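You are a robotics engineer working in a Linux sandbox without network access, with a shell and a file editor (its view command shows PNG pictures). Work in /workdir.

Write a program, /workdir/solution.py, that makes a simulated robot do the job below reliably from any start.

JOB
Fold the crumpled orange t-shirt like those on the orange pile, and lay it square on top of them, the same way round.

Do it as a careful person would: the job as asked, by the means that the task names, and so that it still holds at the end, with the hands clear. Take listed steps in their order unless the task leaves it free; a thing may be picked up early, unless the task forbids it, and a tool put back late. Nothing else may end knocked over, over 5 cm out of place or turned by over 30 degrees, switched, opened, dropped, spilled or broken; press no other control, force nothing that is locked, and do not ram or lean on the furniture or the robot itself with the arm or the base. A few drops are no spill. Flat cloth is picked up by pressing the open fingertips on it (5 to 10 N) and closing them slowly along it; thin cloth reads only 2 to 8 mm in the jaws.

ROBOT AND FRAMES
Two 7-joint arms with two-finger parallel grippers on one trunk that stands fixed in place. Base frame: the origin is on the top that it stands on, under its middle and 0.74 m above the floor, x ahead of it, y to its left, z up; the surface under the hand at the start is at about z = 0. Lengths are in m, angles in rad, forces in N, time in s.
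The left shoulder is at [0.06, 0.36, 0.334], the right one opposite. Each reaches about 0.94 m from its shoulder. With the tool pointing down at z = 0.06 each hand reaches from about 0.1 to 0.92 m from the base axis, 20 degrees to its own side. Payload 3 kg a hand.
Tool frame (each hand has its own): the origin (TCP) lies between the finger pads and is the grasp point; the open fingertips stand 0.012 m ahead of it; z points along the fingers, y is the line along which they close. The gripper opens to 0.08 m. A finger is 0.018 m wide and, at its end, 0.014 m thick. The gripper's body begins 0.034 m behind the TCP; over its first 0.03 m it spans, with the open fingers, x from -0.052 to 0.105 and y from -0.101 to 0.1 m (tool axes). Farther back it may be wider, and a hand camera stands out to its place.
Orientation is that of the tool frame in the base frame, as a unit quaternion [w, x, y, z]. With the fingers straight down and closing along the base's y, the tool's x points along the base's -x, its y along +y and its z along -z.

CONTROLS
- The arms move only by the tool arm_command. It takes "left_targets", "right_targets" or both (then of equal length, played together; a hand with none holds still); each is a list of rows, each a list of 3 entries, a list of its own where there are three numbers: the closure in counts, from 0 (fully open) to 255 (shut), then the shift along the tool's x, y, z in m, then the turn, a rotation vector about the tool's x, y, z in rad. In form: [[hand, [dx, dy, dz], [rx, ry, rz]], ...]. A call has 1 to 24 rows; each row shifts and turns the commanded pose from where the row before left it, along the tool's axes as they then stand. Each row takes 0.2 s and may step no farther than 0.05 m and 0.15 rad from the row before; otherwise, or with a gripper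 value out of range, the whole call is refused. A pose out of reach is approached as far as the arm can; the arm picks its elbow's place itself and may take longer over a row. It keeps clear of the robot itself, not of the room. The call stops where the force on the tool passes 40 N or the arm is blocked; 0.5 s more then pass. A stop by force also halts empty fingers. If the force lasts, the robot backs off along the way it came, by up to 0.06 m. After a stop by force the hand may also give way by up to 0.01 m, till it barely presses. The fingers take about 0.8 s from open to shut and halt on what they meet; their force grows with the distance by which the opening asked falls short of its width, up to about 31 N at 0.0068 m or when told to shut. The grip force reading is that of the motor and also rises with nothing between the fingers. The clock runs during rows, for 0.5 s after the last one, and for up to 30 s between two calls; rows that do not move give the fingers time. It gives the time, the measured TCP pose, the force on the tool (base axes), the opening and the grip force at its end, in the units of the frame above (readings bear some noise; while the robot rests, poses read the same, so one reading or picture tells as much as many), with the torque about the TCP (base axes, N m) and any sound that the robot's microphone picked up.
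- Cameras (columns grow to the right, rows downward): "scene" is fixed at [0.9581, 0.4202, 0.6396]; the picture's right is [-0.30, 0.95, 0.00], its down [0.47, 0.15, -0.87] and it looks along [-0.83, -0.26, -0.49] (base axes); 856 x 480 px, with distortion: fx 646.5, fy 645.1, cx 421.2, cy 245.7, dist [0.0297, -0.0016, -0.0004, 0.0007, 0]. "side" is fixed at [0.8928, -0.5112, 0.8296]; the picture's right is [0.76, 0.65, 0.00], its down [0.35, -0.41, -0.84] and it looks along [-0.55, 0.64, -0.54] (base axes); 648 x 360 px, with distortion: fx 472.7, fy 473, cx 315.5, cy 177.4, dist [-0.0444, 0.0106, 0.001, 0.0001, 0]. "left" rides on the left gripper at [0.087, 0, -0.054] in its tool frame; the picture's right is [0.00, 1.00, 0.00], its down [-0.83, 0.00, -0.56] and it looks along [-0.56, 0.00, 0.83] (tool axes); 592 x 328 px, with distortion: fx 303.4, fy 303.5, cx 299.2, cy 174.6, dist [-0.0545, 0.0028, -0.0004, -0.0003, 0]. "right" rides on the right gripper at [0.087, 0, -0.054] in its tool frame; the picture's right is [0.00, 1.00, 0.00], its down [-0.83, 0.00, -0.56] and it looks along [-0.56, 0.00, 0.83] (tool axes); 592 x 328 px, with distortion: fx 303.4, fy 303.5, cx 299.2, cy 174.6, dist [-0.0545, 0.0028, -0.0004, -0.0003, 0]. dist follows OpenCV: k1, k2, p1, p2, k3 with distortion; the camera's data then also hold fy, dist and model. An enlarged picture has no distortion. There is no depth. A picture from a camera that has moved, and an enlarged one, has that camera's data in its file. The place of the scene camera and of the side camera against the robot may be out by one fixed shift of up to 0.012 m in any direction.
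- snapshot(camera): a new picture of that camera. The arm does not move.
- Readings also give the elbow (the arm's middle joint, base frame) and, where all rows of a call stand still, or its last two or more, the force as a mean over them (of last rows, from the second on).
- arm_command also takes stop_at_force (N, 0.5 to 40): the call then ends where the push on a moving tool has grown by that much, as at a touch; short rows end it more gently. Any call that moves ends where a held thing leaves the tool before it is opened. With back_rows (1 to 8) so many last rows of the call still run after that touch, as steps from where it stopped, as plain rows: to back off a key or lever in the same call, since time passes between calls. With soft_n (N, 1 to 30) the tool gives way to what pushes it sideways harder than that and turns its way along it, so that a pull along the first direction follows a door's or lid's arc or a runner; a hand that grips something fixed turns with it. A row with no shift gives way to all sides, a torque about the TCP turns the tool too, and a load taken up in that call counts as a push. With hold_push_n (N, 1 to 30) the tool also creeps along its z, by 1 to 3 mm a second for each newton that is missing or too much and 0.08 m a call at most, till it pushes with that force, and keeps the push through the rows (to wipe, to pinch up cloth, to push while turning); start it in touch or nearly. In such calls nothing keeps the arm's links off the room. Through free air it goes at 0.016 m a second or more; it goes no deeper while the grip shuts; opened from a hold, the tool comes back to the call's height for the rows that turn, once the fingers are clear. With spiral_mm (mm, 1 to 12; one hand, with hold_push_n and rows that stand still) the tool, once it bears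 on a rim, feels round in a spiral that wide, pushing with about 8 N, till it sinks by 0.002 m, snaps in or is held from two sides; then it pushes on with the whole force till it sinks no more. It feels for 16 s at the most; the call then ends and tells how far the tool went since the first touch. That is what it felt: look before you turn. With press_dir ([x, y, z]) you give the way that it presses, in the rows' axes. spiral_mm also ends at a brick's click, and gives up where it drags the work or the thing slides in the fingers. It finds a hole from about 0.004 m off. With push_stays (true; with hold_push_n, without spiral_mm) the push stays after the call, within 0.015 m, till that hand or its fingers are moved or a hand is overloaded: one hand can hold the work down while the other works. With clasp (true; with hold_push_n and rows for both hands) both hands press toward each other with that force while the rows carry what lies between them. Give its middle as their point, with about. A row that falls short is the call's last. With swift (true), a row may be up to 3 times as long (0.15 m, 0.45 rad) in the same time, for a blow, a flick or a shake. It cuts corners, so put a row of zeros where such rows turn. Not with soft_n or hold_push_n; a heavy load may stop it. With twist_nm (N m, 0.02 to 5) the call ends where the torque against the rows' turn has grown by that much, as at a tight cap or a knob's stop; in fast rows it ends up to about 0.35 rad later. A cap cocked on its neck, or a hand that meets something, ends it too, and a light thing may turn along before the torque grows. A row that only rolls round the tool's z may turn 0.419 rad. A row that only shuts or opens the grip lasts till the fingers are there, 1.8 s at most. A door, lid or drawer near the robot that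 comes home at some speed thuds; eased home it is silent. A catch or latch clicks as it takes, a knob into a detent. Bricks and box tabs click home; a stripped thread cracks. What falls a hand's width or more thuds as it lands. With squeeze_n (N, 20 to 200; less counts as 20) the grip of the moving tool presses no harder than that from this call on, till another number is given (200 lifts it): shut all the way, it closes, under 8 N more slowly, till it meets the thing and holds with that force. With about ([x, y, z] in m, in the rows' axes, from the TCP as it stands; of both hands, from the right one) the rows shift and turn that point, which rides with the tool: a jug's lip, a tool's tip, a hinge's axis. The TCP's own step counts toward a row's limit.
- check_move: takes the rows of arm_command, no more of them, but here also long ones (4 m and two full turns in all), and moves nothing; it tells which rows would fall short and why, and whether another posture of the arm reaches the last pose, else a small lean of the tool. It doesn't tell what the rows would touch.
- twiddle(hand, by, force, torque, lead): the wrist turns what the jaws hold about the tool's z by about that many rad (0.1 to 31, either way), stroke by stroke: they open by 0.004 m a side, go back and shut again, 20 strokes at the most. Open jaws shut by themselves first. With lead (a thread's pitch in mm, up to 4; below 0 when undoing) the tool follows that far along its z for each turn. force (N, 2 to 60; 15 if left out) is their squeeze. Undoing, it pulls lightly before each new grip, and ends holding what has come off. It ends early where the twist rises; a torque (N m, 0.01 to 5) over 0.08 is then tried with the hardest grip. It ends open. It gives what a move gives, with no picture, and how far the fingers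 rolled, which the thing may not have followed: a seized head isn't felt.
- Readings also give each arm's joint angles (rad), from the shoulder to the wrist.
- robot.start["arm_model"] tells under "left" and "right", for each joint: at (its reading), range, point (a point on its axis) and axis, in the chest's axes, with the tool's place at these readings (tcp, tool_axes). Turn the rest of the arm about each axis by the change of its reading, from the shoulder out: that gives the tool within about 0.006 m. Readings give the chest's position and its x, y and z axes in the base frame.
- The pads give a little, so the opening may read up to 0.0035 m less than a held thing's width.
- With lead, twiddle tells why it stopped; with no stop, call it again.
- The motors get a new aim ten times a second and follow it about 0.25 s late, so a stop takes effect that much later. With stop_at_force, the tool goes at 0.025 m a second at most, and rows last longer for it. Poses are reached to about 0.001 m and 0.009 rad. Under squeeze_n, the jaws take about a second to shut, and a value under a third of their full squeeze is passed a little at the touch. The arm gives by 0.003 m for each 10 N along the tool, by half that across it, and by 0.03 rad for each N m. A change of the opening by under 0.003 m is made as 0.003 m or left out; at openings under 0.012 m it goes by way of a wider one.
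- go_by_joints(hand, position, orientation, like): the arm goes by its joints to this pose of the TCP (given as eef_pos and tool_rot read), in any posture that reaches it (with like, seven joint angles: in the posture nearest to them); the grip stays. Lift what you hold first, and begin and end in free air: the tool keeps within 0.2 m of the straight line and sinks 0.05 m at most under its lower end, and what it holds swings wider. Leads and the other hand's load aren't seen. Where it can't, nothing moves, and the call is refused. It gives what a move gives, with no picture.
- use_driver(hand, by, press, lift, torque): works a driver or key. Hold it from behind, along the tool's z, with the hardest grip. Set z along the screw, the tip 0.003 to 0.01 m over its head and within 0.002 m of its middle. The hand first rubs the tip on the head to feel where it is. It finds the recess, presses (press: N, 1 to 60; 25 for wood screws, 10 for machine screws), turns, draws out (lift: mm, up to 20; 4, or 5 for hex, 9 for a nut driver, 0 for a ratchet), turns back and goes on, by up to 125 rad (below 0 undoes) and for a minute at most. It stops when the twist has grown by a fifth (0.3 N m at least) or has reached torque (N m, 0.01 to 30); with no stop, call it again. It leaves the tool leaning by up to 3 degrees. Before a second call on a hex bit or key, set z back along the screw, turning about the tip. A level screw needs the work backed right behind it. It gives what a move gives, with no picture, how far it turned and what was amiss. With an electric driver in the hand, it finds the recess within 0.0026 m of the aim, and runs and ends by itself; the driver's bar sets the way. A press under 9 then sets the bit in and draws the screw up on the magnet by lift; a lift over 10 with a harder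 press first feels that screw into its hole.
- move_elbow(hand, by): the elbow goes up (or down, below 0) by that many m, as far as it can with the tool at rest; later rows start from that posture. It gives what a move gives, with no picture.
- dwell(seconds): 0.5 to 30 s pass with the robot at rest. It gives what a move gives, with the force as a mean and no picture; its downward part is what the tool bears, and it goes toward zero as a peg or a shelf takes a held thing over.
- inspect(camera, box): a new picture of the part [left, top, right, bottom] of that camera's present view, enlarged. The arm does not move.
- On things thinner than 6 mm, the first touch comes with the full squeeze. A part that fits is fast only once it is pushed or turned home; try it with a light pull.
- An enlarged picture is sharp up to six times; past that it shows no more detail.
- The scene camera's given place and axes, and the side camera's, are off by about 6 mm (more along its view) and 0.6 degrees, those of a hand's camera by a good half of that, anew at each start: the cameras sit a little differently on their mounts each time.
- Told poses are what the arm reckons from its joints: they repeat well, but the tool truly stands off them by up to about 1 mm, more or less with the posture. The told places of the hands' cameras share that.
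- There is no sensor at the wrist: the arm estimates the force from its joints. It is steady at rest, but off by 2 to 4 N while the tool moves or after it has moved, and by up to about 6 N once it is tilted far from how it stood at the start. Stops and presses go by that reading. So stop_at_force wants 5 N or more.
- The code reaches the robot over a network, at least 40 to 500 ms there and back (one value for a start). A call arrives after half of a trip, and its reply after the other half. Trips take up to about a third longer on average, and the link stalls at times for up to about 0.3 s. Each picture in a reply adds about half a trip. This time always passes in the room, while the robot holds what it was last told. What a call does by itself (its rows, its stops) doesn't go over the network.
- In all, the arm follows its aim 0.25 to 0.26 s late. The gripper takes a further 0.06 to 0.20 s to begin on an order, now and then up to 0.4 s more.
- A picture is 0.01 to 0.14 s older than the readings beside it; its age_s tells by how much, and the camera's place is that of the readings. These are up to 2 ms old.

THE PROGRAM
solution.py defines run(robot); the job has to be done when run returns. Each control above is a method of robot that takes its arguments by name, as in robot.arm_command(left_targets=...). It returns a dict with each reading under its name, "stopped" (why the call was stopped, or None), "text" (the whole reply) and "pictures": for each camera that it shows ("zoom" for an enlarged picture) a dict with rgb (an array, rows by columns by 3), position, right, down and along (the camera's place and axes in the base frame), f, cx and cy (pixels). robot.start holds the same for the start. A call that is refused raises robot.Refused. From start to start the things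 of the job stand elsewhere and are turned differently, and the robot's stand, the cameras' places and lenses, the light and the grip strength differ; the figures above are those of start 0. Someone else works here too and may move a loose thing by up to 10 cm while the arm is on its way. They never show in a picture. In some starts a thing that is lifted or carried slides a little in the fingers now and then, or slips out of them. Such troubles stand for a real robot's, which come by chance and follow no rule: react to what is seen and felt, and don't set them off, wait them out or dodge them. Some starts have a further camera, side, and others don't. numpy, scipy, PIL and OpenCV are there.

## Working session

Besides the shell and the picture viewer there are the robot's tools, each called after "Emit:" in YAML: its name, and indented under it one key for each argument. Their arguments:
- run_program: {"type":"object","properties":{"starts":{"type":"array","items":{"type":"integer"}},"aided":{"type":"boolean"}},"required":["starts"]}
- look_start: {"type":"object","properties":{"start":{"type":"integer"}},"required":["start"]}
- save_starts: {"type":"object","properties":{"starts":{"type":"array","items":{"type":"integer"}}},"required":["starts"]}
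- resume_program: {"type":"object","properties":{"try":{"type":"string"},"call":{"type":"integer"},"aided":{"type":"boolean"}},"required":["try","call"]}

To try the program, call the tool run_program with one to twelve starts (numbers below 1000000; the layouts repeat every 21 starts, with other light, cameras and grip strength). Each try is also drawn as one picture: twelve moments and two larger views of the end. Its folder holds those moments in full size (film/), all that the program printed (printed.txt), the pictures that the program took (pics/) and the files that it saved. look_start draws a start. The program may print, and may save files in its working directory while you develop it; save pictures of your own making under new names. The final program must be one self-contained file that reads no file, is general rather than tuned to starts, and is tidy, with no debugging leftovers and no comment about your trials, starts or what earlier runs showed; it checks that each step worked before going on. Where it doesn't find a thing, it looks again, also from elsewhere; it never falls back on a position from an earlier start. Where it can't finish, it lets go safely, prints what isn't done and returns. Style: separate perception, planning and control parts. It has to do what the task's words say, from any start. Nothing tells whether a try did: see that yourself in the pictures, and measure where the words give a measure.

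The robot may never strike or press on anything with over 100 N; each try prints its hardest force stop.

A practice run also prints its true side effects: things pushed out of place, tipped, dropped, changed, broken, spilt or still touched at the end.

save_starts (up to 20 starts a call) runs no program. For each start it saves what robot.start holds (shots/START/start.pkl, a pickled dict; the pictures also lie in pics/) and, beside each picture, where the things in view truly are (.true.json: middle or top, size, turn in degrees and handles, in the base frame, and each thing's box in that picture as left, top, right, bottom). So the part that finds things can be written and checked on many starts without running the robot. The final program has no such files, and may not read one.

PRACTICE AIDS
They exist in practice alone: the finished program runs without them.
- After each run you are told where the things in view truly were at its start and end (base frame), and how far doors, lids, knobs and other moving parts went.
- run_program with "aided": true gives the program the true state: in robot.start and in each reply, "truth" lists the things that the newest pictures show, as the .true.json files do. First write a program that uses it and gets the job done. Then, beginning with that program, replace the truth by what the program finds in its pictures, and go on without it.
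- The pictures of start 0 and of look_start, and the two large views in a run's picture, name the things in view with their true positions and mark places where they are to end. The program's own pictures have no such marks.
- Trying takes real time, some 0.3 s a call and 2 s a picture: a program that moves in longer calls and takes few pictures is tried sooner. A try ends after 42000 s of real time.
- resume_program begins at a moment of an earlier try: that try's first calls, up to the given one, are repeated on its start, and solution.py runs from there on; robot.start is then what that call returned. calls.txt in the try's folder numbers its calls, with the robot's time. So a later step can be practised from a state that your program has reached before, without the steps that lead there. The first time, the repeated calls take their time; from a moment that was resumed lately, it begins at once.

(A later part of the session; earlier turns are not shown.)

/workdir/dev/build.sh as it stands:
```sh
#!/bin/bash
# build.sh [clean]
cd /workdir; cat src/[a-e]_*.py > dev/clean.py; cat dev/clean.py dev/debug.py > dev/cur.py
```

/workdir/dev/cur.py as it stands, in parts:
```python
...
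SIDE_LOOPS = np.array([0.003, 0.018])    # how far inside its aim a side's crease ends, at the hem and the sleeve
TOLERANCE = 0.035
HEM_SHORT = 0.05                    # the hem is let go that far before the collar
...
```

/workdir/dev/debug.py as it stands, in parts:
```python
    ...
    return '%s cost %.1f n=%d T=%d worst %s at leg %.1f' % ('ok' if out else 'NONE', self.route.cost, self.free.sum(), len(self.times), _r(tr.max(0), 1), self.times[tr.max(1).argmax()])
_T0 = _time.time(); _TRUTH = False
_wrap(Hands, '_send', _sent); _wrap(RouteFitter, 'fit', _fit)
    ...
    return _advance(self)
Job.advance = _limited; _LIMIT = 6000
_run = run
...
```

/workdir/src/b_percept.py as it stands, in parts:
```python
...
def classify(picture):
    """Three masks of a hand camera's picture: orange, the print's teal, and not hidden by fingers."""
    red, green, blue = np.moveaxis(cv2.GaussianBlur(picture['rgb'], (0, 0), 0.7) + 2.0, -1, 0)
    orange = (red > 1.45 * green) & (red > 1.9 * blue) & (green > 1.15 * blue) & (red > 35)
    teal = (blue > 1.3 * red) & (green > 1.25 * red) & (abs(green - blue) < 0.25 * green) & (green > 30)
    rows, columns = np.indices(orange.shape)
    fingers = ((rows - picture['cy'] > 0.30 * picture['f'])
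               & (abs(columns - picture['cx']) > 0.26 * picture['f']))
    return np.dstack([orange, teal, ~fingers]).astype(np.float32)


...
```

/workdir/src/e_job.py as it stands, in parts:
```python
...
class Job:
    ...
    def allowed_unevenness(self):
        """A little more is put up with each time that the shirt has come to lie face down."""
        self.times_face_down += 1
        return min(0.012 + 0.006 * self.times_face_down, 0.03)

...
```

```bash
cd /workdir; sed -i 's/(green > 1.15 \* blue)/(green > 1.3 * blue)/' src/b_percept.py; sed -i 's/return min(0.012 + 0.006 \* self.times_face_down, 0.03)/return min(0.018 + 0.008 * self.times_face_down, 0.04)/' src/e_job.py; cat dev/runlocal.py; cat dev/mock.py | head -120; ls /tmp/f1.py && cat /tmp/f1.py
```

```text
import sys,os,time,shutil,traceback,contextlib,importlib.util,argparse
os.environ['OMP_NUM_THREADS']=os.environ['OPENBLAS_NUM_THREADS']='1'
sys.path.insert(0,os.path.dirname(os.path.abspath(__file__)))
import mock,pickle,cv2; cv2.setNumThreads(1)
ap=argparse.ArgumentParser(); ap.add_argument('seeds',nargs='+',type=int); ap.add_argument('-f',default='/workdir/dev/cur.py'); ap.add_argument('-k',default='{}'); ap.add_argument('-o',default='/workdir/local'); a=ap.parse_args()
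src=open(a.f).read()
def one(seed):
    out=f'{a.o}/{seed}'; shutil.rmtree(out,ignore_errors=True); os.makedirs(out+'/pics'); os.chdir(out); t=time.time()
    r=mock.Robot(seed,out,**eval(a.k)); ns={'__name__':'solution'}; err=''
    with open('printed.txt','w',buffering=1) as f, contextlib.redirect_stdout(f):
        try: exec(compile(src,a.f,'exec'),ns); ns['run'](r)
        except Exception: err=traceback.format_exc()[-600:]; print(err)
    r.wait(1); r.frames.append(r.overview()); r.film(); open('warn.txt','w').write('\n'.join(r.warn)); pickle.dump((r.c.x,r.frames),open('end.pkl','wb'))
    last=open('printed.txt').read().strip().split('\n')[-1][:100]
    print(seed,'sim %.0fs busy %.0fs real %.0fs'%(r.t,getattr(r,'busy',0),time.time()-t),r.verdict(),'warn',len(r.warn),'|',last,err,flush=True)
if len(a.seeds)==1: one(a.seeds[0])
else:
    import multiprocessing as mp
    with mp.Pool(2) as p: list(p.imap_unordered(one,a.seeds))
"""Rough local stand-in for the robot: kinematic arms, XPBD cloth, simple renderer."""
import numpy as np, cv2, os, pickle, time, json
from scipy.spatial.transform import Rotation as Rot
from cloth import *; import kin, geo
SIDES=('left','right'); HERE=os.path.dirname(os.path.abspath(__file__))
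CAM_P=np.array([0.087,0,-0.054]); CAM_R=np.array([[0,1,0],[-0.8266,0,-0.5628],[-0.5628,0,0.8266]])
CORN=np.array([[x,y,-.034] for x in(-.025,.025) for y in(-.1,0,.1)]+[[.105,0,-.04]])
PILES=[(.32,.53),(.37,.48),(.37,.58),(.37,.38),(.32,.38),(.32,.48),(.37,.38),(.37,.48),(.37,.48),(.37,.38),(.32,.38),(.32,.33),(.37,.43),(.37,.58),(.37,.48),(.37,.38),(.37,.38),(.37,.38),(.37,.38),(.37,.38),(.27,.53)]
def boxmesh(c,R,H,n=2):
    V=[];T=[];g=np.linspace(-1,1,n+1)
    for ax in range(3):
        for sg in(-1,1):
            o=len(V)
            for a in g:
                for b in g: V.append(np.roll([sg,a,b],ax))
            for i in range(n):
                for j in range(n): k=o+i*(n+1)+j; T+=[[k,k+1,k+n+1],[k+1,k+n+2,k+n+1]]
    return c+(np.array(V)*H)@R.T,np.array(T)
def capmesh(a,b,r):
    d=b-a; L=np.linalg.norm(d); z=d/max(L,1e-9); x=np.cross(z,[0.3,0.5,0.8]); x/=np.linalg.norm(x); y=np.cross(z,x)
    prof=[(-r,0),(-.7*r,.7*r),(0,r),(L/3,r),(2*L/3,r),(L,r),(L+.7*r,.7*r),(L+r,0)]; an=np.arange(10)*np.pi/5
    V=np.concatenate([a+z*h+q*(np.outer(np.cos(an),x)+np.outer(np.sin(an),y)) for h,q in prof])
    return V,np.array([t for i in range(7) for j in range(10) for t in([i*10+j,i*10+(j+1)%10,i*10+10+j],[i*10+(j+1)%10,i*10+10+(j+1)%10,i*10+10+j])])
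def heap(seed,c):
    f=f'{HERE}/heaps/{seed}_{c.n}.npy'
    if os.path.exists(f): return np.load(f)
    rs=np.random.RandomState(seed); B=f32([box([0,0,-0.02],np.eye(3),[2,2,0.02],0.0015,0.6)]); k=rs.randint(c.n); p0=c.x[k,:3].copy()
    c.w[k]=0; ph=rs.rand(4)*6.3
    for i in range(520):
        t=i/100; z=min(t*0.45,0.7) if t<2.4 else max(0.06,0.7-(t-2.4)*0.3); a=np.clip(t-2,0,1)*0.05
        c.tgt[k,:3]=[p0[0]+a*np.sin(3*t+ph[0]),p0[1]+a*np.sin(2.3*t+ph[1]),z+0.003]
        if i==460: c.w[k]=1
        c.step(B)
    x=c.x.copy(); x[:,:2]-=x[:,:2].mean(0); os.makedirs(HERE+'/heaps',exist_ok=True); np.save(f,x); return x
FLIP={'right':np.array([1,1,1,-1,1,-1,1.]),'left':np.array([-1,1,-1,-1,-1,-1,-1.])}; OFF=np.array([0,0,0,0,0,np.pi,np.pi/4])
def reading(k,q): return (q-OFF)*FLIP[k]
RANGE=[[-2.86234,2.86234],[-1.72788,1.72788],[-2.86234,2.86234],[0.10472,3.03687],[-2.86234,2.86234],[-0.57596,3.12414],[-3.64774,2.07694]]
def arm_model(k,q):
    p,R,P,Z=kin.fk(k,q); o=[0,0,.334]
    return dict(at=reading(k,q).tolist(),range=RANGE,point=(P-o).tolist(),axis=(Z*FLIP[k][:,None]).tolist(),tcp=(p-o).tolist(),tool_axes=R.T.tolist())
def track(k,q,p,R):
    p0,R0,_,_=kin.fk(k,q); w=kin.logR(R0.T@R); n=int(max(np.linalg.norm(p-p0)/.02,np.linalg.norm(w)/.08))+1
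    for i in range(1,n+1):
        g,G=p0+(p-p0)*i/n,R0@Rot.from_rotvec(w*i/n).as_matrix()
        for _ in range(3):
            a,A,P,Z=kin.fk(k,q); e=np.r_[g-a,kin.logR(G@A.T)]; J=np.vstack([np.cross(Z,a-P).T,Z.T]); q=np.clip(q+J.T@np.linalg.solve(J@J.T+1e-4*np.eye(6),e),kin.LO,np.minimum(kin.HI,[9,9,9,-.47,9,9,9]))
    a,A,_,_=kin.fk(k,q); return q,np.linalg.norm(a-p),np.linalg.norm(kin.logR(R@A.T))
class Robot:
    class Refused(Exception): pass
    def __init__(s,seed,out=None,flat=None,trouble=False,**kw):
        rs=s.rs=np.random.RandomState(seed+1000); s.out=out; s.trouble=trouble; s.frames=[]; s.warn=[]; s.calls=0; s.npic=0
        px,py=PILES[seed%21]; s.pile=np.array([px,py]); s.pile_yaw=np.radians(1); s.table=(px-0.43,px+0.37,py-1.06,py+0.14)
        kw.setdefault('bendk',np.exp(rs.uniform(np.log(.012),np.log(.033)))); c=s.c=Cloth(**kw); a=rs.rand()*6.28; ctr=[px+rs.uniform(-.07,.03),py-rs.uniform(.35,.44),0]
        if flat is None: x=heap(seed%40,c)[:,:3]
        else: ctr=[flat[0],flat[1],0]; a=flat[2]; x=(s.c.rest-[0,0.245,0])*([1,1,.0015] if flat[3] else [-1,1,-.0015])+[0,0,.003]
        c.x[:,:3]=Rot.from_euler('z',a).apply(x)+ctr; c.v[:]=0
        s.t=0; s.ticks=0; s.trip=rs.uniform(.04,.5); s.strength=rs.uniform(15,34); s.cast=rs.uniform(.8,1.1)*rs.uniform(.94,1.06,3); s.H={}
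        for k,y in zip(SIDES,(py-0.12,py-0.6)):
            p=np.array([rs.uniform(.45,.6),y,rs.uniform(.27,.37)]); R=np.diag([-1.,1,-1])
            s.H[k]=dict(cp=p.copy(),cR=R.copy(),p=p.copy(),R=R.copy(),m=p.copy(),mR=R.copy(),q=kin.ik(k,p,R)[0],w=0.08,cw=0.08,held=None,F=np.zeros(3),bias=rs.randn(3),
                        ep=rs.randn(3)*0.002,eR=Rot.from_rotvec(rs.randn(3)*0.0035).as_matrix(),ap=p.copy(),aR=R.copy())
        s.tex=s.texture(); s.start=s.reply(); s.start['pictures']={}; s.start.update({'arm_model':{k:arm_model(k,s.H[k]['q']) for k in SIDES},'chest position':[0,0,.334],'chest axes':np.eye(3).tolist()}); s.cpu=time.process_time()
    def texture(s):
        D=s.c.D; u,v=np.meshgrid(np.arange(-400,400)/1000,np.arange(0,600)/1000); tex=[]
        n=cv2.GaussianBlur(np.random.RandomState(0).randn(*u.shape),(0,0),1.5)*0.15+1
        for sd in(1,-1):
            im=np.ones(u.shape+(3,))*[186,94,38]*n[...,None]; dep=D['front'] if sd>0 else D['back']
            e=np.hypot(u/(D['neck'][0]+.015),(v-D['neck'][1])/(dep+.015)); im[(e<1)&(e>.9)]*=.8; im[np.abs(v-.016)<.002]*=.85
            if sd>0:
                r=np.hypot(u,v-D['print_y']); im[r<.058]=(205,205,190); im[r<.043]=(50,88,90); im[r<.019]=(205,205,190); im[r<.007]=(50,88,90)
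            tex.append(im)
        return f32(tex)
    def render(s,cam,W,Ht):
        c=s.c; ms=[(c.x[:,:3],c.T,None)]
        for k,h in s.H.items():
            p,R=h['p'],h['R']
            for i,(a,b,r) in enumerate(kin.capsules(k,h['q'])[:9]): ms.append(capmesh(a,b,r)+((200,200,200),))
            ms.append(boxmesh(p+R@[0,0,-.066],R,[.03,.1,.032],4)+((200,200,200),))
            for sg in(-1,1): ms+=[boxmesh(p+R@[0,sg*(h['w']/2+.007),.001],R,[.009,.007,.011])+((50,48,46),),boxmesh(p+R@[0,sg*(h['w']/2+.016),-.02],R,[.01,.008,.018])+((160,163,160),)]
            if np.linalg.norm(cam['position']-p-R@CAM_P)>.02: ms.append(boxmesh(p+R@CAM_P,R,[.016]*3)+((30,30,30),))
        for a,b,r in kin.POLE: ms.append(capmesh(a,b,r)+((55,55,65),))
        PR=Rot.from_euler('z',s.pile_yaw).as_matrix(); ms.append(boxmesh(np.r_[s.pile,.0205],PR,[.116,.1,.0205],6)+((186,94,38),))
        V=np.concatenate([m[0] for m in ms]); o=np.cumsum([0]+[len(m[0]) for m in ms]); T=i32(np.concatenate([m[1]+k for m,k in zip(ms,o)])); part=np.concatenate([[i]*len(m[1]) for i,m in enumerate(ms)])
        uv=geo.project(cam,V); z=(V-cam['position'])@cam['along']; iz=np.where((z>.012)&(uv[:,0]>-9e3),1/np.maximum(z,1e-3),-1)
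        out=np.zeros((Ht*W,4),np.float32); ids=np.full(Ht*W,-1,np.int32); raster(v4(np.c_[uv,iz]),T,len(T),W,Ht,out,ids,0)
        U,Vv=np.meshgrid(np.arange(W),np.arange(Ht)); x=(U.ravel()-cam['cx'])/cam['f']; y=(Vv.ravel()-cam['cy'])/cam['f']
        if 'dist' in cam:
            k=1
            for _ in range(4): k=1+cam['dist'][0]*(x*x+y*y)/k**2
            x,y=x/k,y/k
        ray=np.outer(x,cam['right'])+np.outer(y,cam['down'])+cam['along']; d=np.where(ray[:,2]<-1e-3,-cam['position'][2]/np.minimum(ray[:,2],-1e-3),1e3); G=cam['position']+ray*d[:,None]
        tb=s.table; on=(G[:,0]>tb[0])&(G[:,0]<tb[1])&(G[:,1]>tb[2])&(G[:,1]<tb[3]); im=np.where(on[:,None],[155.,157,148],[52.,88,54]); depth=np.where(on,d,3.)
        m=(ids>=0)&(out[:,2]*depth>.999); t=T[ids[m]]; b=np.c_[1-out[m,0]-out[m,1],out[m,:2]]; pt=part[ids[m]]; depth[m]=1/out[m,2]
        N=np.cross(V[t[:,1]]-V[t[:,0]],V[t[:,2]]-V[t[:,0]]); N/=np.linalg.norm(N,axis=1,keepdims=True)+1e-12; back=(N*ray[m]).sum(1)>0; N*=-np.sign((N*ray[m]).sum(1))[:,None]
        col=np.array([q[2] or (0,0,0) for q in ms],float)[pt]; cl=pt==0; r=(c.rest[t[cl]]*b[cl][...,None]).sum(1)
        col[cl]=s.tex[(c.side[ids[m][cl]]<0)*1 if c.layers==2 else back[cl]*1,np.clip(r[:,1]*1000,0,599).astype(int),np.clip(r[:,0]*1000+400,0,799).astype(int)]
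        pl=(pt==len(ms)-1)&(N[:,2]>.9); r=((V[t[pl]]*b[pl][...,None]).sum(1)-np.r_[s.pile,0])@PR
        col[pl]=s.tex[0,np.clip((c.D['neck'][1]-.116-r[:,0])*1000,0,599).astype(int),(r[:,1]*1000+400).astype(int)]
        im[m]=col*(.62+.38*N@[.25,.15,.956])[:,None]; im=f32(im.reshape(Ht,W,3)); depth=f32(depth.reshape(Ht,W))
        ao=np.clip((depth-cv2.GaussianBlur(np.minimum(depth,3),(0,0),4))/.03,0,1)*(depth<2.9); im*=(1-.35*ao)[...,None]
        return im
    def picture(s,k,box_=None):
        h=s.H[k]; mk=lambda p,R:dict(position=h['p']+h['R']@p,**dict(zip(('right','down','along'),R@h['R'].T)))
        lens=dict(f=303.4,fy=303.4,cx=299.2,cy=174.6,dist=np.array([-.0545,0,0,0,0]),model='radial')
        if box_ is not None:
            l,t,r,b=box_; z=min(592/(r-l),328/(b-t))*.97; lens=dict(f=303.4*z,cx=296-((l+r)/2-299.2)*z,cy=164-((t+b)/2-174.6)*z)
        im=s.render({**mk(CAM_P+h['ep'],CAM_R@h['eR']),**lens},592,328); im=cv2.GaussianBlur(im,(0,0),.9)*s.cast+s.rs.randn(328,592,1)*2
        pic={**mk(CAM_P,CAM_R),**lens,'rgb':np.clip(im,0,255).astype(np.uint8),'age_s':.03}; return pic
    def overview(s):
        p=np.array([1.35,-0.35,1.05]); a=np.array([.35,0,.17])-p; a/=np.linalg.norm(a); r=np.cross(a,[0,0,1]); r/=np.linalg.norm(r)
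        im=np.clip(s.render(dict(position=p,right=r,down=np.cross(a,r),along=a,f=330,cx=140,cy=115),280,230),0,255).astype(np.uint8)
        cv2.putText(im,'%d %.0fs'%(s.calls,s.t),(2,12),0,.45,(255,255,0),1); return im
    def reply(s,stopped=None):
        d=dict(stopped=stopped,text='',clock=round(s.t,1),pictures={}); c=s.c
        for k,h in s.H.items():
            q=Rot.from_matrix(h['R']).as_quat(); d[k+'_eef_pos']=list(map(float,h['p'].round(4))); d[k+'_tool_rot']=list(map(float,q[[3,0,1,2]].round(3)))
            d[k+'_wrist_force']=d[k+'_mean force']=list(map(float,(h['F']+h['bias']+s.rs.randn(3)*.8).round(1))); d[k+'_width']=round(h['w'],4); d[k+'_gripper_force']=s.strength if h['cw']<h['w']+1e-4<.02 else 0.1
            d[k+'_joint angles']=list(reading(k,h['q']).round(3))
        P=lambda k:list(map(float,c.x[c.marks[k],:3].round(3)))
        d['truth']=[dict(name='orange t-shirt',own_corners=[P('hem-'),P('hem+'),P('tip+'),P('tip-')],neck=list(map(float,((c.x[c.marks['neck+']]+c.x[c.marks['neck-']])[:3]/2).round(3))))]
/tmp/f1.py
import sys,os,time; os.environ['OMP_NUM_THREADS']=os.environ['OPENBLAS_NUM_THREADS']='1'
import pickle
exec(''.join(open('/workdir/src/'+f).read() for f in('a_head.py','b_percept.py','c_plan.py')))
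M=ArmModel(pickle.load(open('/workdir/shots/0/start.pkl','rb')))
POS=[k.wanted for k in Planner.look_keys().values()]; Q=np.array([[.49,-.3,0,1.5,0,2.2,.49]]*2)
def fit(r,pile):
    F=RouteFitter(M,r,POS,Q,pile); ok=F.fit(); w=F.worst
    return '%5.1f'%r.cost if ok else 'X%.0f k%d l%.1f'%(w.max(),w.max(0).argmax(),F.times[w.max(1).argmax()])
def one(px,py,case):
    pile=Box(np.array([px,py]),0.,np.array([.23,.2])); P=Planner(pile); hold=HOLDS[('hem','sleeve')[::case]]
    mid=min(hold.bias,py-.145-hold.leftmost); hem=np.array([P.far_line+.015,mid+case*.182]); up=np.array([-.255,-case*.967]); ac=np.array([.967,-case*.255])
    pt=lambda u,v:hem+ac*(u-.175)+up*v; places={k:p[:3] for k,p in zip(SIDES,POS)}; out=[]
    def spots(sg): return [Spot.at_corner(pt(sg*.175,0),unit(up-sg*ac)),Spot.at_corner(pt(sg*.268,.353),unit(-sg*ac-.1*up))]
    out.append(('lay',fit(P.spread(dict(zip(SIDES[::case],spots(-1))),places,hold),pile)))
    for sg in(1,-1):
        S=dict(zip(SIDES[::case],spots(sg))); E={k:s.point-2*ac*((s.point-pt(sg*.115,0))@ac) for k,s in S.items()}
        out.append(('side',fit(P.fold(S,E,dict(zip(SIDES[::case],(wrapped(heading(up+sg*ac)-heading(up-sg*ac)),0)))),pile)))
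    for o in(1,-1):
        S={k:Spot(pt(o*SIGN[k]*.083,.018),ac,.003) for k in SIDES}; E={k:s.point+up*.42 for k,s in S.items()}
        out.append(('half Lfar' if o>0 else 'Lnear',fit(P.fold(S,E,dict.fromkeys(SIDES,0)),pile)))
    pk=Box(pt(0,.355),heading(up),np.array([.24,.21])); S={k:Spot(pk.point(-.102,SIGN[k]*.083),direction(pk.angle-SIGN[k]*np.pi/2),.008) for k in SIDES}
    out.append(('place',fit(P.turn_onto_pile(S,pk,pile.point(.1,0)),pile)))
    print(px,py,'A' if case>0 else 'B',' | '.join('%s %s'%o for o in out),flush=True)
import multiprocessing as mp
with mp.Pool(2) as p: p.starmap(one,[(px,py,c) for c in(1,-1) for px,py in[(.32,.33),(.32,.38),(.37,.38),(.37,.48),(.32,.53),(.27,.53),(.37,.58)]],1)
```

```bash
cd /workdir; sed -n 120,230p dev/mock.py; cat dev/tp.py
```

```text
        d['truth']=[dict(name='orange t-shirt',own_corners=[P('hem-'),P('hem+'),P('tip+'),P('tip-')],neck=list(map(float,((c.x[c.marks['neck+']]+c.x[c.marks['neck-']])[:3]/2).round(3))))]
        s.cpu=time.process_time(); return d
    def note(s,m): s.warn.append('call %d t=%.1f: %s'%(s.calls,s.t,m))
    def tick(s,push=()):
        c=s.c; tb=s.table; B=[box([(tb[0]+tb[1])/2,(tb[2]+tb[3])/2,-.02],np.eye(3),[(tb[1]-tb[0])/2,(tb[3]-tb[2])/2,.02],.0015,c.mu_table),
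           box(np.r_[s.pile,.0205],Rot.from_euler('z',s.pile_yaw).as_matrix(),[.108,.094,.0125],.009,.6),box([0,0,.3],np.eye(3),[0.005,0.005,.3],.045,.3)]
        B+=[box([.05,y,.2],np.eye(3),[.015,.005,.2],.07,.3) for y in(-.36,.36)]; active=False
        for k,h in s.H.items():
            p0=h['p'].copy()
            for a,b in(('m','ap'),('p','m')): h[a]=h[a]+(h[b]-h[a])*.085
            for a,b in(('mR','aR'),('R','mR')):
                w=kin.logR(h[a].T@h[b])
                if w@w>1e-10: h[a]=h[a]@Rot.from_rotvec(w*.085).as_matrix()
            p,R=h['p'],h['R']; low=p[2]+.012*R[2,2]-.009*abs(R[2,0])-(h['w']/2+.012)*abs(R[2,1]); fl=s.floor(p); h['press']=0
            cor=p+CORN@R.T
            if s.ticks%10==0 and any(q[2]<s.floor(q) for q in cor): s.note(k+' hand body hits at %s'%p.round(2))
            if low<fl: p[2]+=fl-low; h['press']=(p[2]-h['ap'][2])*3300
            if h['cw']<.012 and h['held'] is None and h['w']>.012:
                L=(c.x[:,:3]-p)@R; i=np.flatnonzero((abs(L[:,0])<.0105)&(abs(L[:,1])<h['w']/2+.011)&(L[:,2]>-.03)&(L[:,2]<.0145)&(c.w>0)); L=L[i]; E=L.copy()
                if len(i):
                    mid,half=(L[:,1].max()+L[:,1].min())/2,np.ptp(L[:,1])/2; E[:,1]=.002*(L[:,1]-mid)/max(half,.005); E[:,2]=np.maximum(-.03,np.minimum(L[:,2],.0095)-.85*np.maximum(0,half-.008-abs(L[:,1]-mid)))
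                h['held']=[i,L,E,h['w']]; c.w[i]=0; h['stop']=min(.012,.002+.0004*len(i)) if len(i) else 0
            if h['held'] is not None and h['cw']>h['w']+.002: s.drop(h); h['held']=None
            h['w']+=np.clip(max(h['cw'],h.get('stop',0) if h['held'] is not None else 0)-h['w'],-.001,.001)
            if h['held'] is not None and len(h['held'][0]):
                i,L,E,w0=h['held']; f=np.clip((w0-h['w'])/(w0-h['stop']),0,1); c.tgt[i,:3]=p+(L+(E-L)*f)@R.T; active=True; h['F']=h['F']*.8+.2*c.f[i,:3].sum(0)
                if f>=1 and np.linalg.norm(h['F'])>s.strength*.9 and not h['press']: s.note(k+' torn out'); s.drop(h)
                elif s.trouble and p[2]>.15 and s.rs.rand()<.00012: s.note(k+' slipped'); s.drop(h)
            else: h['F']=np.zeros(3)
            mv=(p-p0)/10; near=np.linalg.norm(c.x[:,:3]-p,axis=1).min()<.13; active|=near
            if near: B+=[box(p0+R@[0,0,-.066],R,[.02,.09,.022],.011,.3,mv),box(p0+R@[0,0,-.18],R,[.01,.01,.06],.04,.3,mv),box(p0+R@[.07,0,-.06],R,[.025,.005,.005],.011,.3,mv)]+[box(p0+R@[0,sg*(h['w']/2+.009),-.016],R,[.004,.002,.017],.005,.3,mv) for sg in(-1,1)]
        c.calm=0 if active or np.percentile(np.abs(c.v[:,:3]).max(1),99)>.01 else c.calm+1
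        if c.calm<20: c.step(f32(B)); s.busy=getattr(s,'busy',0)+.01
        s.t+=.01; s.ticks+=1
    def drop(s,h): i=h['held'][0]; s.c.w[i]=1; h['held'][0]=i[:0]; h['stop']=0
    def floor(s,p):
        tb=s.table
        if not(tb[0]<p[0]<tb[1] and tb[2]<p[1]<tb[3]): return -1
        return .041 if (abs(p[:2]-s.pile)<[.122,.1075]).all() else .0005
    def wait(s,t):
        for _ in range(int(round(t*100))): s.tick()
    def begin(s):
        if s.c.x[:,2].max()<-.3 or np.ptp(s.c.x[:,:3],axis=0).max()<.08 or s.t>400: raise RuntimeError('shirt lost or time up')
        s.calls+=1; s.wait(min(30,time.process_time()-s.cpu)+s.trip/2)
    def end(s,stopped=None):
        s.wait(s.trip/2)
        if s.out: s.frames.append(s.overview())
        return s.reply(stopped)
    def arm_command(s,left_targets=None,right_targets=None,swift=False,stop_at_force=None,hold_push_n=None,squeeze_n=None,push_stays=None):
        rows={k:r for k,r in zip(SIDES,(left_targets,right_targets)) if r is not None}; n=len(next(iter(rows.values()))); lim=3 if swift else 1
        json.dumps(rows)
        for r in rows.values():
            if len(r)!=n or not 1<=n<=24 or any(not 0<=g<=255 or np.linalg.norm(d)>.05*lim or np.linalg.norm(w)>(max(.419,.15*lim) if abs(w[0])+abs(w[1])<1e-9 else .15*lim) for g,d,w in r) or swift and hold_push_n: raise s.Refused('bad rows')
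        s.begin(); stopped=None; short=False; F0={k:s.H[k]['F'].copy() for k in rows}
        for i in range(n):
            old={};T=.2
            for k,r in rows.items():
                h=s.H[k]; g,d,w=r[i]; old[k]=(h['ap'].copy(),h['aR'].copy()); h['cp']=h['cp']+h['cR']@d; h['cR']=h['cR']@Rot.from_rotvec(w).as_matrix()
                q,e,er=track(k,h['q'],h['cp'],h['cR']); T=max(T,np.abs(q-h['q']).max()/2.2); h['q']=q; h['goal']=kin.fk(k,q)[:2] if e>.003 or er>.02 else (h['cp'].copy(),h['cR'].copy())
                if e>.006 or er>.05: short=True; h['cp'],h['cR']=h['goal'][0].copy(),h['goal'][1].copy(); s.note('%s short by %.3f m %.2f rad at %s q=%s'%(k,e,er,h['cp'].round(2),q.round(1)))
                cw=.08*(1-g/255)
                if abs(cw-h['cw'])>1e-4 and np.abs(np.r_[d,w]).max()<1e-6: T=max(T,abs(cw-h['w'])/.1+.2)
                h['cw']=cw
                if stop_at_force: T=max(T,np.linalg.norm(d)/.025)
            g=kin.clearance(s.H['left']['q'],s.H['right']['q'])
            if g[0]<.005: s.note('clearance %.3f %s %s L%s R%s'%(g[0],g[1],g[2],s.H['left']['cp'].round(2),s.H['right']['cp'].round(2)))
            m=int(round(T*100))
            for j in range(1,m+1):
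                for k in rows:
                    h=s.H[k]; p,R=old[k]
                    if hold_push_n and h.get('press',0)<hold_push_n: dz=h['cR'][:,2]*(.00016 if not h.get('press') else .00005); p+=dz; h['cp']=h['cp']+dz; h['goal']=(h['goal'][0]+dz,h['goal'][1])
                    h['ap']=p+(h['goal'][0]-p)*j/m; h['aR']=R@Rot.from_rotvec(kin.logR(R.T@h['goal'][1])*j/m).as_matrix()
                s.tick()
                if stop_at_force and any(np.linalg.norm(s.H[k]['F']-F0[k])+s.H[k]['press']>stop_at_force for k in rows): stopped='touch'
                if any(s.H[k]['press']>40 for k in rows): stopped='force'; s.note('pressed 40 N')
                if stopped: break
            if stopped:
                for k in rows: h=s.H[k]; h['cp']=h['p'].copy(); h['cR']=h['R'].copy(); h['ap']=h['p'].copy(); h['aR']=h['R'].copy()
                break
            if short: break
        s.wait(.5); return s.end(stopped)
    def check_move(s,**kw): return dict(text='',stopped=None)
    def move_elbow(s,hand,by):
        s.begin(); h=s.H[hand]; h['q']=kin.ik(hand,h['cp'],h['cR'],np.r_[h['q'][:2],h['q'][2]*.5,h['q'][3:]],80,.1)[0]; s.wait(1.5); return s.end()
    def go_by_joints(s,hand,position,orientation,like=None):
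        json.dumps([position,orientation,like]); s.begin(); h=s.H[hand]; R=Rot.from_quat(np.roll(orientation,-1)).as_matrix(); p=np.array(position)
        q,e,er=kin.ik(hand,p,R,np.array(like)*FLIP[hand]+OFF,80,0)
        if e>.003: raise s.Refused('no posture')
        h['q']=q; h['cp'],h['cR'],h['ap'],h['aR']=p.copy(),R.copy(),p.copy(),R.copy(); s.wait(1.5); return s.end()
    def dwell(s,seconds): s.begin(); s.wait(seconds); return s.end()
    def shot(s,name,k,box_=None):
        s.begin(); pic=s.picture(k,box_); s.wait(s.trip); s.npic+=1
        if s.out: cv2.imwrite(f'{s.out}/pics/{s.calls:03d}_{name}.png',pic['rgb'][:,:,::-1]); json.dump({a:np.asarray(b).tolist() for a,b in pic.items() if a!='rgb'},open(f'{s.out}/pics/{s.calls:03d}_{name}.json','w'))
        r=s.reply(); r['pictures']={name:pic}; return r
    def snapshot(s,camera): return s.shot(camera,camera if camera in SIDES else 'left')
    def inspect(s,camera,box): return s.shot('zoom',camera,box)
    def verdict(s):
        c=s.c; P=(c.x[:,:2]-s.pile)@Rot.from_euler('z',s.pile_yaw).as_matrix()[:2,:2]; lo,hi=P.min(0),P.max(0); edge=np.r_[lo+[.122,.1075],hi-[.122,.1075]]
        neck=(P[c.marks['neck+']]+P[c.marks['neck-']])/2; k=np.argmin(np.linalg.norm(c.rest-[0,c.D['print_y']+.08,1],axis=1)); top=c.x[np.linalg.norm(P-P[k],axis=1)<.012,2].max()-c.x[k,2]
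        if c.layers==1: top=max(0,top-.003)+(c.N[k,2]<.5)
        return dict(ok=bool(np.abs(edge).max()<.025 and np.abs(hi-lo-[.244,.215]).max()<.025 and top<.003 and abs(neck[1])<.025 and neck[0]<-.08),edges=(edge*1000).round().astype(int).tolist(),neck=(neck*1000).round().astype(int).tolist(),top=round(float(top),3),zmax=round(float(c.x[:,2].max()),3))
    def film(s,name='film',cols=7,first=0,most=35):
        F=s.frames[first:]; F=[F[int(i)] for i in np.linspace(0,len(F)-1,min(most,len(F)))]; F+=[F[0]*0]*(-len(F)%cols)
        cv2.imwrite(f'{s.out}/{name}.png',np.vstack([np.hstack(F[i:i+cols]) for i in range(0,len(F),cols)])[:,:,::-1])
import sys,glob,os,re,time; sys.path.insert(0,'/workdir/dev')
import geo
exec(open('/workdir/src/a_head.py').read()+open('/workdir/src/b_percept.py').read())
def load(f):
    c=geo.load(f); return {k:(np.array(v) if isinstance(v,list) else v) for k,v in c.items()}
BOX=(0.06,0.76,-0.45,0.45)
def px(p,box=BOX): return (int((box[3]-p[1])/0.002),int((box[1]-p[0])/0.002))
def draw(pics,S=None,pile=None,box=BOX,label=''):
    A,B=geo.ortho(pics[0],*box,res=0.002,z=.005),geo.ortho(pics[1],*box,res=0.002,z=.005); w=A.shape[1]//2; im=np.ascontiguousarray(np.hstack([A[:,:w],B[:,w:]]))
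    if pile is not None: cv2.polylines(im,[np.array([px(pile.point(a*pile.size[0]/2,b*pile.size[1]/2),box) for a,b in((1,1),(1,-1),(-1,-1),(-1,1))])],True,(0,255,255),1)
    if S is not None:
        cv2.polylines(im,[np.array([px(p,box) for p in creased(S.lie,SHIRT.samples(300))])],True,(0,0,255),1)
        for name in('hem','sleeve'):
            for sg in(1,-1):
                c=S.corner(name,sg); col=(0,255,0) if c.doubt<5 else (255,0,0); cv2.circle(im,px(c.point,box),4,col,1); cv2.putText(im,name[0]+('?' if not S.left else 'L' if sg==S.left else 'R'),px(c.point-c.inward*.03,box),0,.45,col,1)
        label+=' mis %.1f un %.0f loss %.0f A %.2f'%(S.misfit*1e3,S.unevenness()*1e3,S.lie[5]*1e3,S.region.area/SHIRT.area)
    cv2.putText(im,label,(4,14),0,0.45,(255,255,255),1); return im
def sheet(ims,f,n=4):
    ims=ims+[ims[0]*0]*(-len(ims)%n); cv2.imwrite(f,np.vstack([np.hstack(ims[i:i+n]) for i in range(0,len(ims),n)])[:,:,::-1])
def looks(d):
    for f in sorted(glob.glob(d+'/pics/*_left.png')):
        n=int(os.path.basename(f)[:3]); g=f'{d}/pics/{n+1:03d}_right.png'
        if n and os.path.exists(g):
            p=[load(f),load(g)]
            if min(c['position'][2] for c in p)>0.5: yield n,p
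if __name__=='__main__':
    ims=[]
    for d in sys.argv[2:]:
        pile=None
        for n,pics in looks(d):
            t=time.time(); v=View(pics); r=find_pile(v); pile=r[0] if r else pile; t1=time.time()
            sh=find_shirt(v,pile or Box(np.array([.35,.6]),0,np.array([.25,.25]))); t2=time.time(); S=Shirt(*sh) if sh else None
            print(d[-8:],n,r and (r[0].centre.round(3),round(np.degrees(r[0].angle),1),r[0].size.round(3)),'%.2f %.2f %.2f'%(t1-t,t2-t1,time.time()-t2))
            if sh and sh[0].area>.035 or not sh: ims.append(draw(pics,S,pile,label=f'{d.split("start")[-1][-3:]}/{n}'))
    sheet(ims,sys.argv[1])
```

```bash
cd /workdir; grep -n "1.3 \* blue" src/b_percept.py; grep -n "times_face_down, " src/e_job.py; dev/build.sh; (timeout 500 python3 dev/runlocal.py 3 -k "dict(bendk=0.02,flat=(0.42,0,-1.83+1.5708+3.1416,False))" > /tmp/l3.txt 2>&1 &) ; timeout 500 python3 dev/runlocal.py 1 -k "dict(bendk=0.02,flat=(0.42,0,-0.26,False))"; sleep 20; cat /tmp/l3.txt; cut -c1-200 local/1/log.txt | grep -v "^        " | head -60
```

```text
97:    orange = (red > 1.45 * green) & (red > 1.9 * blue) & (green > 1.3 * blue) & (red > 35)
185:        return min(0.018 + 0.008 * self.times_face_down, 0.04)
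1 sim 238s busy 207s real 298s {'ok': False, 'edges': [280, -381, 77, -556], 'neck': [175, -466], 'top': 0.027, 'zmax': 0.035} warn 2 | RuntimeError: shirt lost or time up tate = self.robot.arm_command(**targets, **options)
                 ~~~~~~~~~~~~~~~~~~~~~~^^^^^^^^^^^^^^^^^^^^^^
  File "/workdir/dev/mock.py", line 173, in arm_command
    s.begin(); stopped=None; short=False; F0={k:s.H[k]['F'].copy() for k in rows}
    ~~~~~~~^^
  File "/workdir/dev/mock.py", line 162, in begin
    if s.c.x[:,2].max()<-.3 or np.ptp(s.c.x[:,:3],axis=0).max()<.08 or s.t>400: raise RuntimeError('shirt lost or time up')
                                                                                ^^^^^^^^^^^^^^^^^^^^^^^^^^^^^^^^^^^^^^^^^^^
RuntimeError: shirt lost or time up

3 sim 152s busy 0s real 36s {'ok': False, 'edges': [-122, -510, 157, -207], 'neck': [-19, -602], 'top': 1.0, 'zmax': 0.002} warn 0 | Not done: the shirt is not folded on its pile; the shirt is not to be seen beside its pile 
>> survey t=0.0
   fit ok cost 0.0 n=12 T=6 worst [0.0, 0.0, 0.0, 0.0, 0.0, 0.0] at leg 0.3 cpu 0.1
   _send 4 rows t=1.5 real=0 ok {}
   settle left t=1.5 q=[0.1, -0.3, 0.2, 1.5, 0.2, 2.2, 0.4] p=[0.363, 0.2, 0.64, 0.0, -0.35, 0.0] cpu 0.0
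   settle right t=1.5 q=[0.5, -0.3, -0.1, 1.5, 0.1, 2.2, 0.5] p=[0.363, -0.2, 0.64, 0.0, -0.35, 0.0] cpu 0.0
   survey pile [0.372, 0.477] 0.0 [0.232, 0.206] print [0.431, 0.479] cpu 1.2
   __init__ area 0.96 open 1 misfit 3.3 uneven 7 left -1 teal 0.0000 lie [0.36, -0.24, 6.02, 0.0, 1.0, 0.03, 0.0, 0.0] [('h', 1, [0.52, -0.28], 0.7), ('h', -1, [0.192, -0.192], 0.2), ('s', 1, [0.698, 
>> fold_side t=1.5
   fit ok cost 5.1 n=60 T=21 worst [0.9, 0.3, 0.0, 0.0, 0.0, 0.0, 0.0, 0.0] at leg 7.0 cpu 0.7
   _send 10 rows t=6.1 real=3 ok {}
   _send 5 rows t=8.1 real=4 ok {'hold_push_n': 7}
   _send 5 rows t=9.7 real=5 ok {}
   _send 4 rows t=11.1 real=6 ok {}
   _send 10 rows t=13.9 real=7 ok {}
>> survey t=13.9
   settle left t=13.9 q=[0.4, -0.3, -0.0, 1.6, 0.2, 2.2, 0.5] p=[0.363, 0.2, 0.64, 0.0, -0.35, 0.0] cpu 0.0
   settle right t=15.5 q=[0.4, -0.3, -0.0, 1.5, 0.2, 2.2, 0.5] p=[0.363, -0.2, 0.64, 0.0, -0.35, -0.0] cpu 0.1
   survey pile [0.37, 0.476] 1.0 [0.235, 0.203] print [0.431, 0.479] cpu 1.0
   fold_side aim [0.105, 0.105] got [0.104, 0.094] cpu 6.3
>> fold_side t=15.5
   fit ok cost 10.6 n=60 T=27 worst [0.5, 0.0, 0.0, 0.0, 0.0, 0.0, 0.0, 0.0] at leg 3.0 cpu 1.9
   _send 9 rows t=20.5 real=10 ok {}
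   _send 5 rows t=22.6 real=11 ok {'hold_push_n': 7}
   _send 4 rows t=24.0 real=12 ok {}
   _send 3 rows t=25.2 real=12 ok {}
   _send 9 rows t=27.8 real=13 ok {}
>> survey t=27.8
   settle left t=27.8 q=[0.4, -0.3, 0.0, 1.6, 0.2, 2.2, 0.5] p=[0.363, 0.2, 0.64, 0.0, -0.35, 0.0] cpu 0.0
   settle right t=29.4 q=[0.5, -0.3, -0.1, 1.5, 0.1, 2.2, 0.5] p=[0.363, -0.2, 0.64, 0.0, -0.35, -0.0] cpu 0.3
   survey pile [0.37, 0.477] 0.0 [0.232, 0.206] print [0.431, 0.479] cpu 0.9
   fold_side aim [0.106, 0.112] got [0.161, 0.165] cpu 6.3
>> measure t=29.4
>> survey t=29.4
   settle left t=29.4 q=[0.4, -0.3, 0.0, 1.6, 0.2, 2.2, 0.5] p=[0.363, 0.2, 0.64, 0.0, -0.35, 0.0] cpu 0.0
   settle right t=29.4 q=[0.5, -0.3, -0.1, 1.5, 0.1, 2.2, 0.5] p=[0.363, -0.2, 0.64, 0.0, -0.35, -0.0] cpu 0.0
   survey pile [0.37, 0.477] 0.0 [0.232, 0.206] print [0.431, 0.479] cpu 0.7
   __init__ area 0.67 open 0 misfit 3.9 uneven 119 left 1 teal 0.0000 lie [0.51, -0.08, 1.42, 1.48, 0.27, 0.03, 0.08, 0.4] [('h', 1, [0.53, 0.082], 9.4), ('h', -1, [0.466, -0.264], 1.1), ('s', 1, [0.5
>> lay_again t=29.4
   spread {'left': [0.518, 0.174], 'right': [0.508, 0.085]} (Hold(span=0.28, taut=0.36, depth=0.495, leftmost=0.245, bias=0.02),) cpu 0.0
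   fit ok cost 19.4 n=76 T=35 worst [0.8, 0.0, 1.0, 0.0, 0.0, 1.2, 0.0, 0.0] at leg 4.0 cpu 3.0
   _send 11 rows t=36.7 real=19 SHORT None {}
>> survey t=36.7
   fit ok cost 1.1 n=18 T=9 worst [0.0, 0.0, 0.7, 0.0, 0.0, 0.0, 0.0, 0.0] at leg 2.0 cpu 0.0
   _send 10 rows t=39.5 real=20 ok {}
   settle left t=39.5 q=[0.1, -0.3, 0.2, 1.6, 0.2, 2.2, 0.4] p=[0.363, 0.2, 0.64, 0.0, -0.35, 0.0] cpu 0.0
   settle right t=39.5 q=[0.4, -0.3, -0.0, 1.5, 0.2, 2.2, 0.5] p=[0.363, -0.2, 0.64, 0.0, -0.35, 0.0] cpu 0.0
   survey pile [0.37, 0.477] 0.0 [0.232, 0.206] print [0.431, 0.479] cpu 1.1
   __init__ area 0.67 open 0 misfit 4.1 uneven 122 left 1 teal 0.0000 lie [0.51, -0.08, 1.42, 1.48, 0.27, 0.03, 0.08, 0.39] [('h', 1, [0.532, 0.09], 7.6), ('h', -1, [0.466, -0.266], 0.5), ('s', 1, [0.
>> lay_again t=39.5
   spread {'left': [0.519, 0.175], 'right': [0.51, 0.093]} (Hold(span=0.28, taut=0.36, depth=0.495, leftmost=0.245, bias=0.02),) cpu 0.0
   fit ok cost 45.8 n=76 T=35 worst [0.1, 0.2, 1.0, 0.0, 0.0, 2.0, 0.0, 0.0] at leg 4.0 cpu 1.9
   _send 12 rows t=45.8 real=24 ok {}
   _send 5 rows t=47.8 real=25 ok {'hold_push_n': 7}
   _send 10 rows t=50.4 real=26 ok {}
   fit ok cost 0.0 n=15 T=12 worst [0.0, 0.0, 0.0, 0.0, 0.0, 0.0, 0.0, 0.0] at leg 1.0 cpu 0.2
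   _send 22 rows t=55.5 real=28 ok {}
>> survey t=55.5
   fit ok cost 0.0 n=15 T=9 worst [0.0, 0.0, 0.0, 0.0, 0.0, 0.0, 0.0, 0.0] at leg 1.0 cpu 0.2
   _send 9 rows t=58.3 real=31 ok {}
   settle left t=58.3 q=[0.2, -0.3, 0.2, 1.6, 0.2, 2.2, 0.4] p=[0.363, 0.2, 0.64, 0.0, -0.35, 0.0] cpu 0.0
```

```bash
cd /workdir; sed 's/^TOLERANCE = 0.035/TOLERANCE = 0.2/' dev/cur.py > /tmp/force.py; (timeout 300 python3 dev/runlocal.py 7 -f /tmp/force.py -k "dict(bendk=0.014,flat=(0.44,-0.03,2.88,False))" > /tmp/l3.txt 2>&1 &) ; timeout 300 python3 dev/runlocal.py 1 -f /tmp/force.py -k "dict(bendk=0.014,flat=(0.44,-0.03,0.26,False))"; sleep 15; cat /tmp/l3.txt; for s in 1 7; do cut -c1-160 local/$s/log.txt | grep -E ">>|fit|aim|measure|SHORT" | head -40; done
```

```text
1 sim 135s busy 101s real 92s {'ok': False, 'edges': [32, -582, 3, -536], 'neck': [93, -626], 'top': 1.007, 'zmax': 0.089} warn 0 | Not done: the shirt is not folded on its pile; the arms cannot follow the route 
>> survey t=0.0
   fit ok cost 0.0 n=12 T=6 worst [0.0, 0.0, 0.0, 0.0, 0.0, 0.0] at leg 0.3 cpu 0.1
   __init__ area 0.96 open 1 misfit 3.4 uneven 7 left -1 teal 0.0000 lie [0.5, -0.27, 0.26, 0.0, 1.0, 0.03, 0.0, 0.0] [('h', 1, [0.664, -0.222], 0.4), ('h', -1,
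>> fold_side t=1.5
   fit ok cost 1.4 n=60 T=21 worst [0.1, 0.2, 0.0, 0.0, 0.0, 0.0, 0.0, 0.0] at leg 10.3 cpu 0.3
>> survey t=14.0
   fold_side aim [0.105, 0.105] got [0.08, 0.094] cpu 4.4
>> fold_side t=15.6
   fit ok cost 8.4 n=60 T=21 worst [1.1, 0.3, 0.0, 0.0, 0.0, 0.0, 0.0, 0.0] at leg 4.0 cpu 1.3
>> survey t=27.7
   fold_side aim [0.119, 0.113] got [0.155, 0.134] cpu 7.1
>> measure t=30.9
   measure [0.416, -0.062] 105.6 [0.443, 0.261] out 0.018 cpu 0.0
>> fold_in_half t=30.9
   fit ok cost 15.6 n=60 T=27 worst [0.2, 0.0, 0.6, 0.0, 0.0, 0.0, 0.0, 0.0] at leg 10.0 cpu 1.8
>> survey t=44.5
>> measure t=46.0
   measure [0.382, 0.055] 106.5 [0.234, 0.266] out 0.005 cpu 0.0
>> place t=46.0
   fit NONE cost 249.5 n=90 T=41 worst [5.8, 2.5, 2.2, 0.0, 0.0, 0.5, 0.0, 3.9] at leg 10.3 cpu 2.8
   fit NONE cost 233.5 n=90 T=41 worst [5.3, 4.6, 2.9, 0.0, 0.0, 0.7, 0.0, 2.9] at leg 10.7 cpu 2.0
   fit NONE cost 102.9 n=90 T=41 worst [2.2, 4.1, 1.8, 0.0, 0.0, 0.8, 0.0, 0.0] at leg 13.0 cpu 4.1
   fit NONE cost 60.3 n=90 T=41 worst [2.2, 2.8, 1.1, 0.0, 0.0, 0.9, 0.0, 0.0] at leg 13.0 cpu 6.8
>> survey t=46.0
   __init__ area 0.34 open 0 misfit 14.1 uneven 58 left 0 teal 0.0000 lie [0.46, -0.04, 0.34, 1.27, 0.19, 0.14, -0.01, 0.83] [('h', 1, [0.542, -0.01], 6.7), ('h
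>> lay_again t=46.0
>> untangle t=46.0
   fit ok cost 1.0 n=27 T=27 worst [0.2, 0.0, 0.0, 0.0, 0.0, 0.0, 0.0, 0.0] at leg 5.0 cpu 0.4
   fit ok cost 4.1 n=21 T=21 worst [0.0, 0.0, 0.0, 0.0, 0.0, 0.0, 0.0, 0.0] at leg 1.0 cpu 0.1
   fit ok cost 0.0 n=64 T=50 worst [0.0, 0.0, 0.0, 0.0, 0.0, 0.0, 0.0, 0.0] at leg 0.2 cpu 2.4
   _send 4 rows t=97.9 real=64 SHORT touch {'stop_at_force': 5}
>> survey t=103.7
>> untangle t=103.7
   fit ok cost 0.2 n=27 T=28 worst [0.0, 0.3, 0.0, 0.0, 0.0, 0.0, 0.0, 0.0] at leg 12.0 cpu 0.3
   fit ok cost 3.7 n=21 T=21 worst [0.1, 0.0, 0.0, 0.0, 0.2, 0.0, 0.0, 0.0] at leg 5.3 cpu 0.2
   fit NONE cost 421.0 n=64 T=54 worst [1.5, 1.2, 4.4, 0.0, 5.2, 4.7, 0.0, 0.0] at leg 1.0 cpu 2.9
   fit NONE cost 84.1 n=15 T=8 worst [0.0, 0.0, 0.0, 0.0, 5.2, 0.0, 0.0, 0.0] at leg 3.0 cpu 0.0
>> survey t=133.6
   fit NONE cost 36.3 n=15 T=9 worst [0.1, 0.2, 0.0, 0.0, 5.9, 0.0, 0.0, 0.0] at leg 1.0 cpu 0.1
>> survey t=133.6
>> survey t=0.0
   fit ok cost 0.0 n=12 T=4 worst [0.0, 0.0, 0.0, 0.0, 0.0, 0.0] at leg 0.5 cpu 0.1
   __init__ area 0.96 open 1 misfit 3.3 uneven 7 left -1 teal 0.0000 lie [0.5, 0.21, 2.89, 0.0, 1.0, 0.03, 0.0, 0.0] [('h', 1, [0.334, 0.246], 0.6), ('h', -1, [
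>> fold_side t=1.7
   fit ok cost 3.9 n=60 T=21 worst [0.2, 0.0, 0.0, 0.0, 0.0, 0.0, 0.0, 0.0] at leg 7.0 cpu 0.7
>> survey t=16.1
   fold_side aim [0.105, 0.105] got [0.097, 0.092] cpu 6.9
>> fold_side t=17.9
   fit ok cost 4.6 n=60 T=29 worst [0.5, 0.0, 0.0, 0.0, 0.0, 0.0, 0.0, 0.0] at leg 4.0 cpu 1.0
   _send 13 rows t=30.3 real=15 SHORT None {}
>> survey t=30.3
   fit ok cost 0.0 n=15 T=9 worst [0.0, 0.0, 0.0, 0.0, 0.0, 0.0, 0.0, 0.0] at leg 1.0 cpu 0.2
   __init__ area 0.50 open 0 misfit 2.1 uneven 76 left 0 teal 0.0000 lie [0.51, -0.08, 1.26, 1.62, 0.19, 0.12, 0.05, 0.51] [('h', 1, [0.572, 0.094], 24.6), ('h'
>> lay_again t=36.1
>> untangle t=36.1
   fit ok cost 6.6 n=27 T=28 worst [0.3, 0.0, 0.0, 0.0, 0.0, 0.0, 0.0, 0.0] at leg 7.0 cpu 1.1
   fit ok cost 0.7 n=21 T=21 worst [0.1, 0.0, 0.0, 0.0, 0.0, 0.0, 0.0, 0.0] at leg 5.0 cpu 0.3
   fit ok cost 0.0 n=64 T=42 worst [0.0, 0.0, 0.0, 0.0, 0.0, 0.0, 0.0, 0.0] at leg 0.3 cpu 2.2
   _send 3 rows t=77.3 real=45 SHORT touch {'stop_at_force': 5}
>> survey t=83.6
   __init__ area 0.38 open 0 misfit 6.7 uneven 104 left -1 teal 0.0008 lie [0.48, -0.05, 5.18, 1.13, 0.15, 0.17, 0.07, -0.13] [('h', 1, [0.552, -0.226], 25.4), 
>> lay_again t=83.6
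>> untangle t=83.6
   fit ok cost 0.1 n=27 T=28 worst [0.0, 0.0, 0.0, 0.0, 0.0, 0.0, 0.0, 0.0] at leg 7.2 cpu 0.3
   fit ok cost 1.9 n=21 T=21 worst [0.0, 0.0, 0.0, 0.0, 0.0, 0.0, 0.0, 0.0] at leg 1.0 cpu 0.1
   fit ok cost 0.0 n=64 T=48 worst [0.0, 0.0, 0.0, 0.0, 0.0, 0.0, 0.0, 0.0] at leg 4.0 cpu 1.1
   _send 4 rows t=121.0 real=78 SHORT touch {'stop_at_force': 5}
>> survey t=127.2
>> untangle t=127.2
   fit ok cost 2.5 n=27 T=28 worst [0.1, 1.4, 0.0, 0.0, 0.0, 0.0, 0.0, 0.0] at leg 12.0 cpu 0.3
```

```bash
cd /workdir; sed -i 's/_TRUTH = False/_TRUTH = True; TOLERANCE = 0.07/; s/_LIMIT = 6000/_LIMIT = 3600/' dev/debug.py; dev/build.sh; cp dev/cur.py solution.py; python3 -c "exec(open('solution.py').read())"; rm -f log.txt
```

```text
(no output)
```

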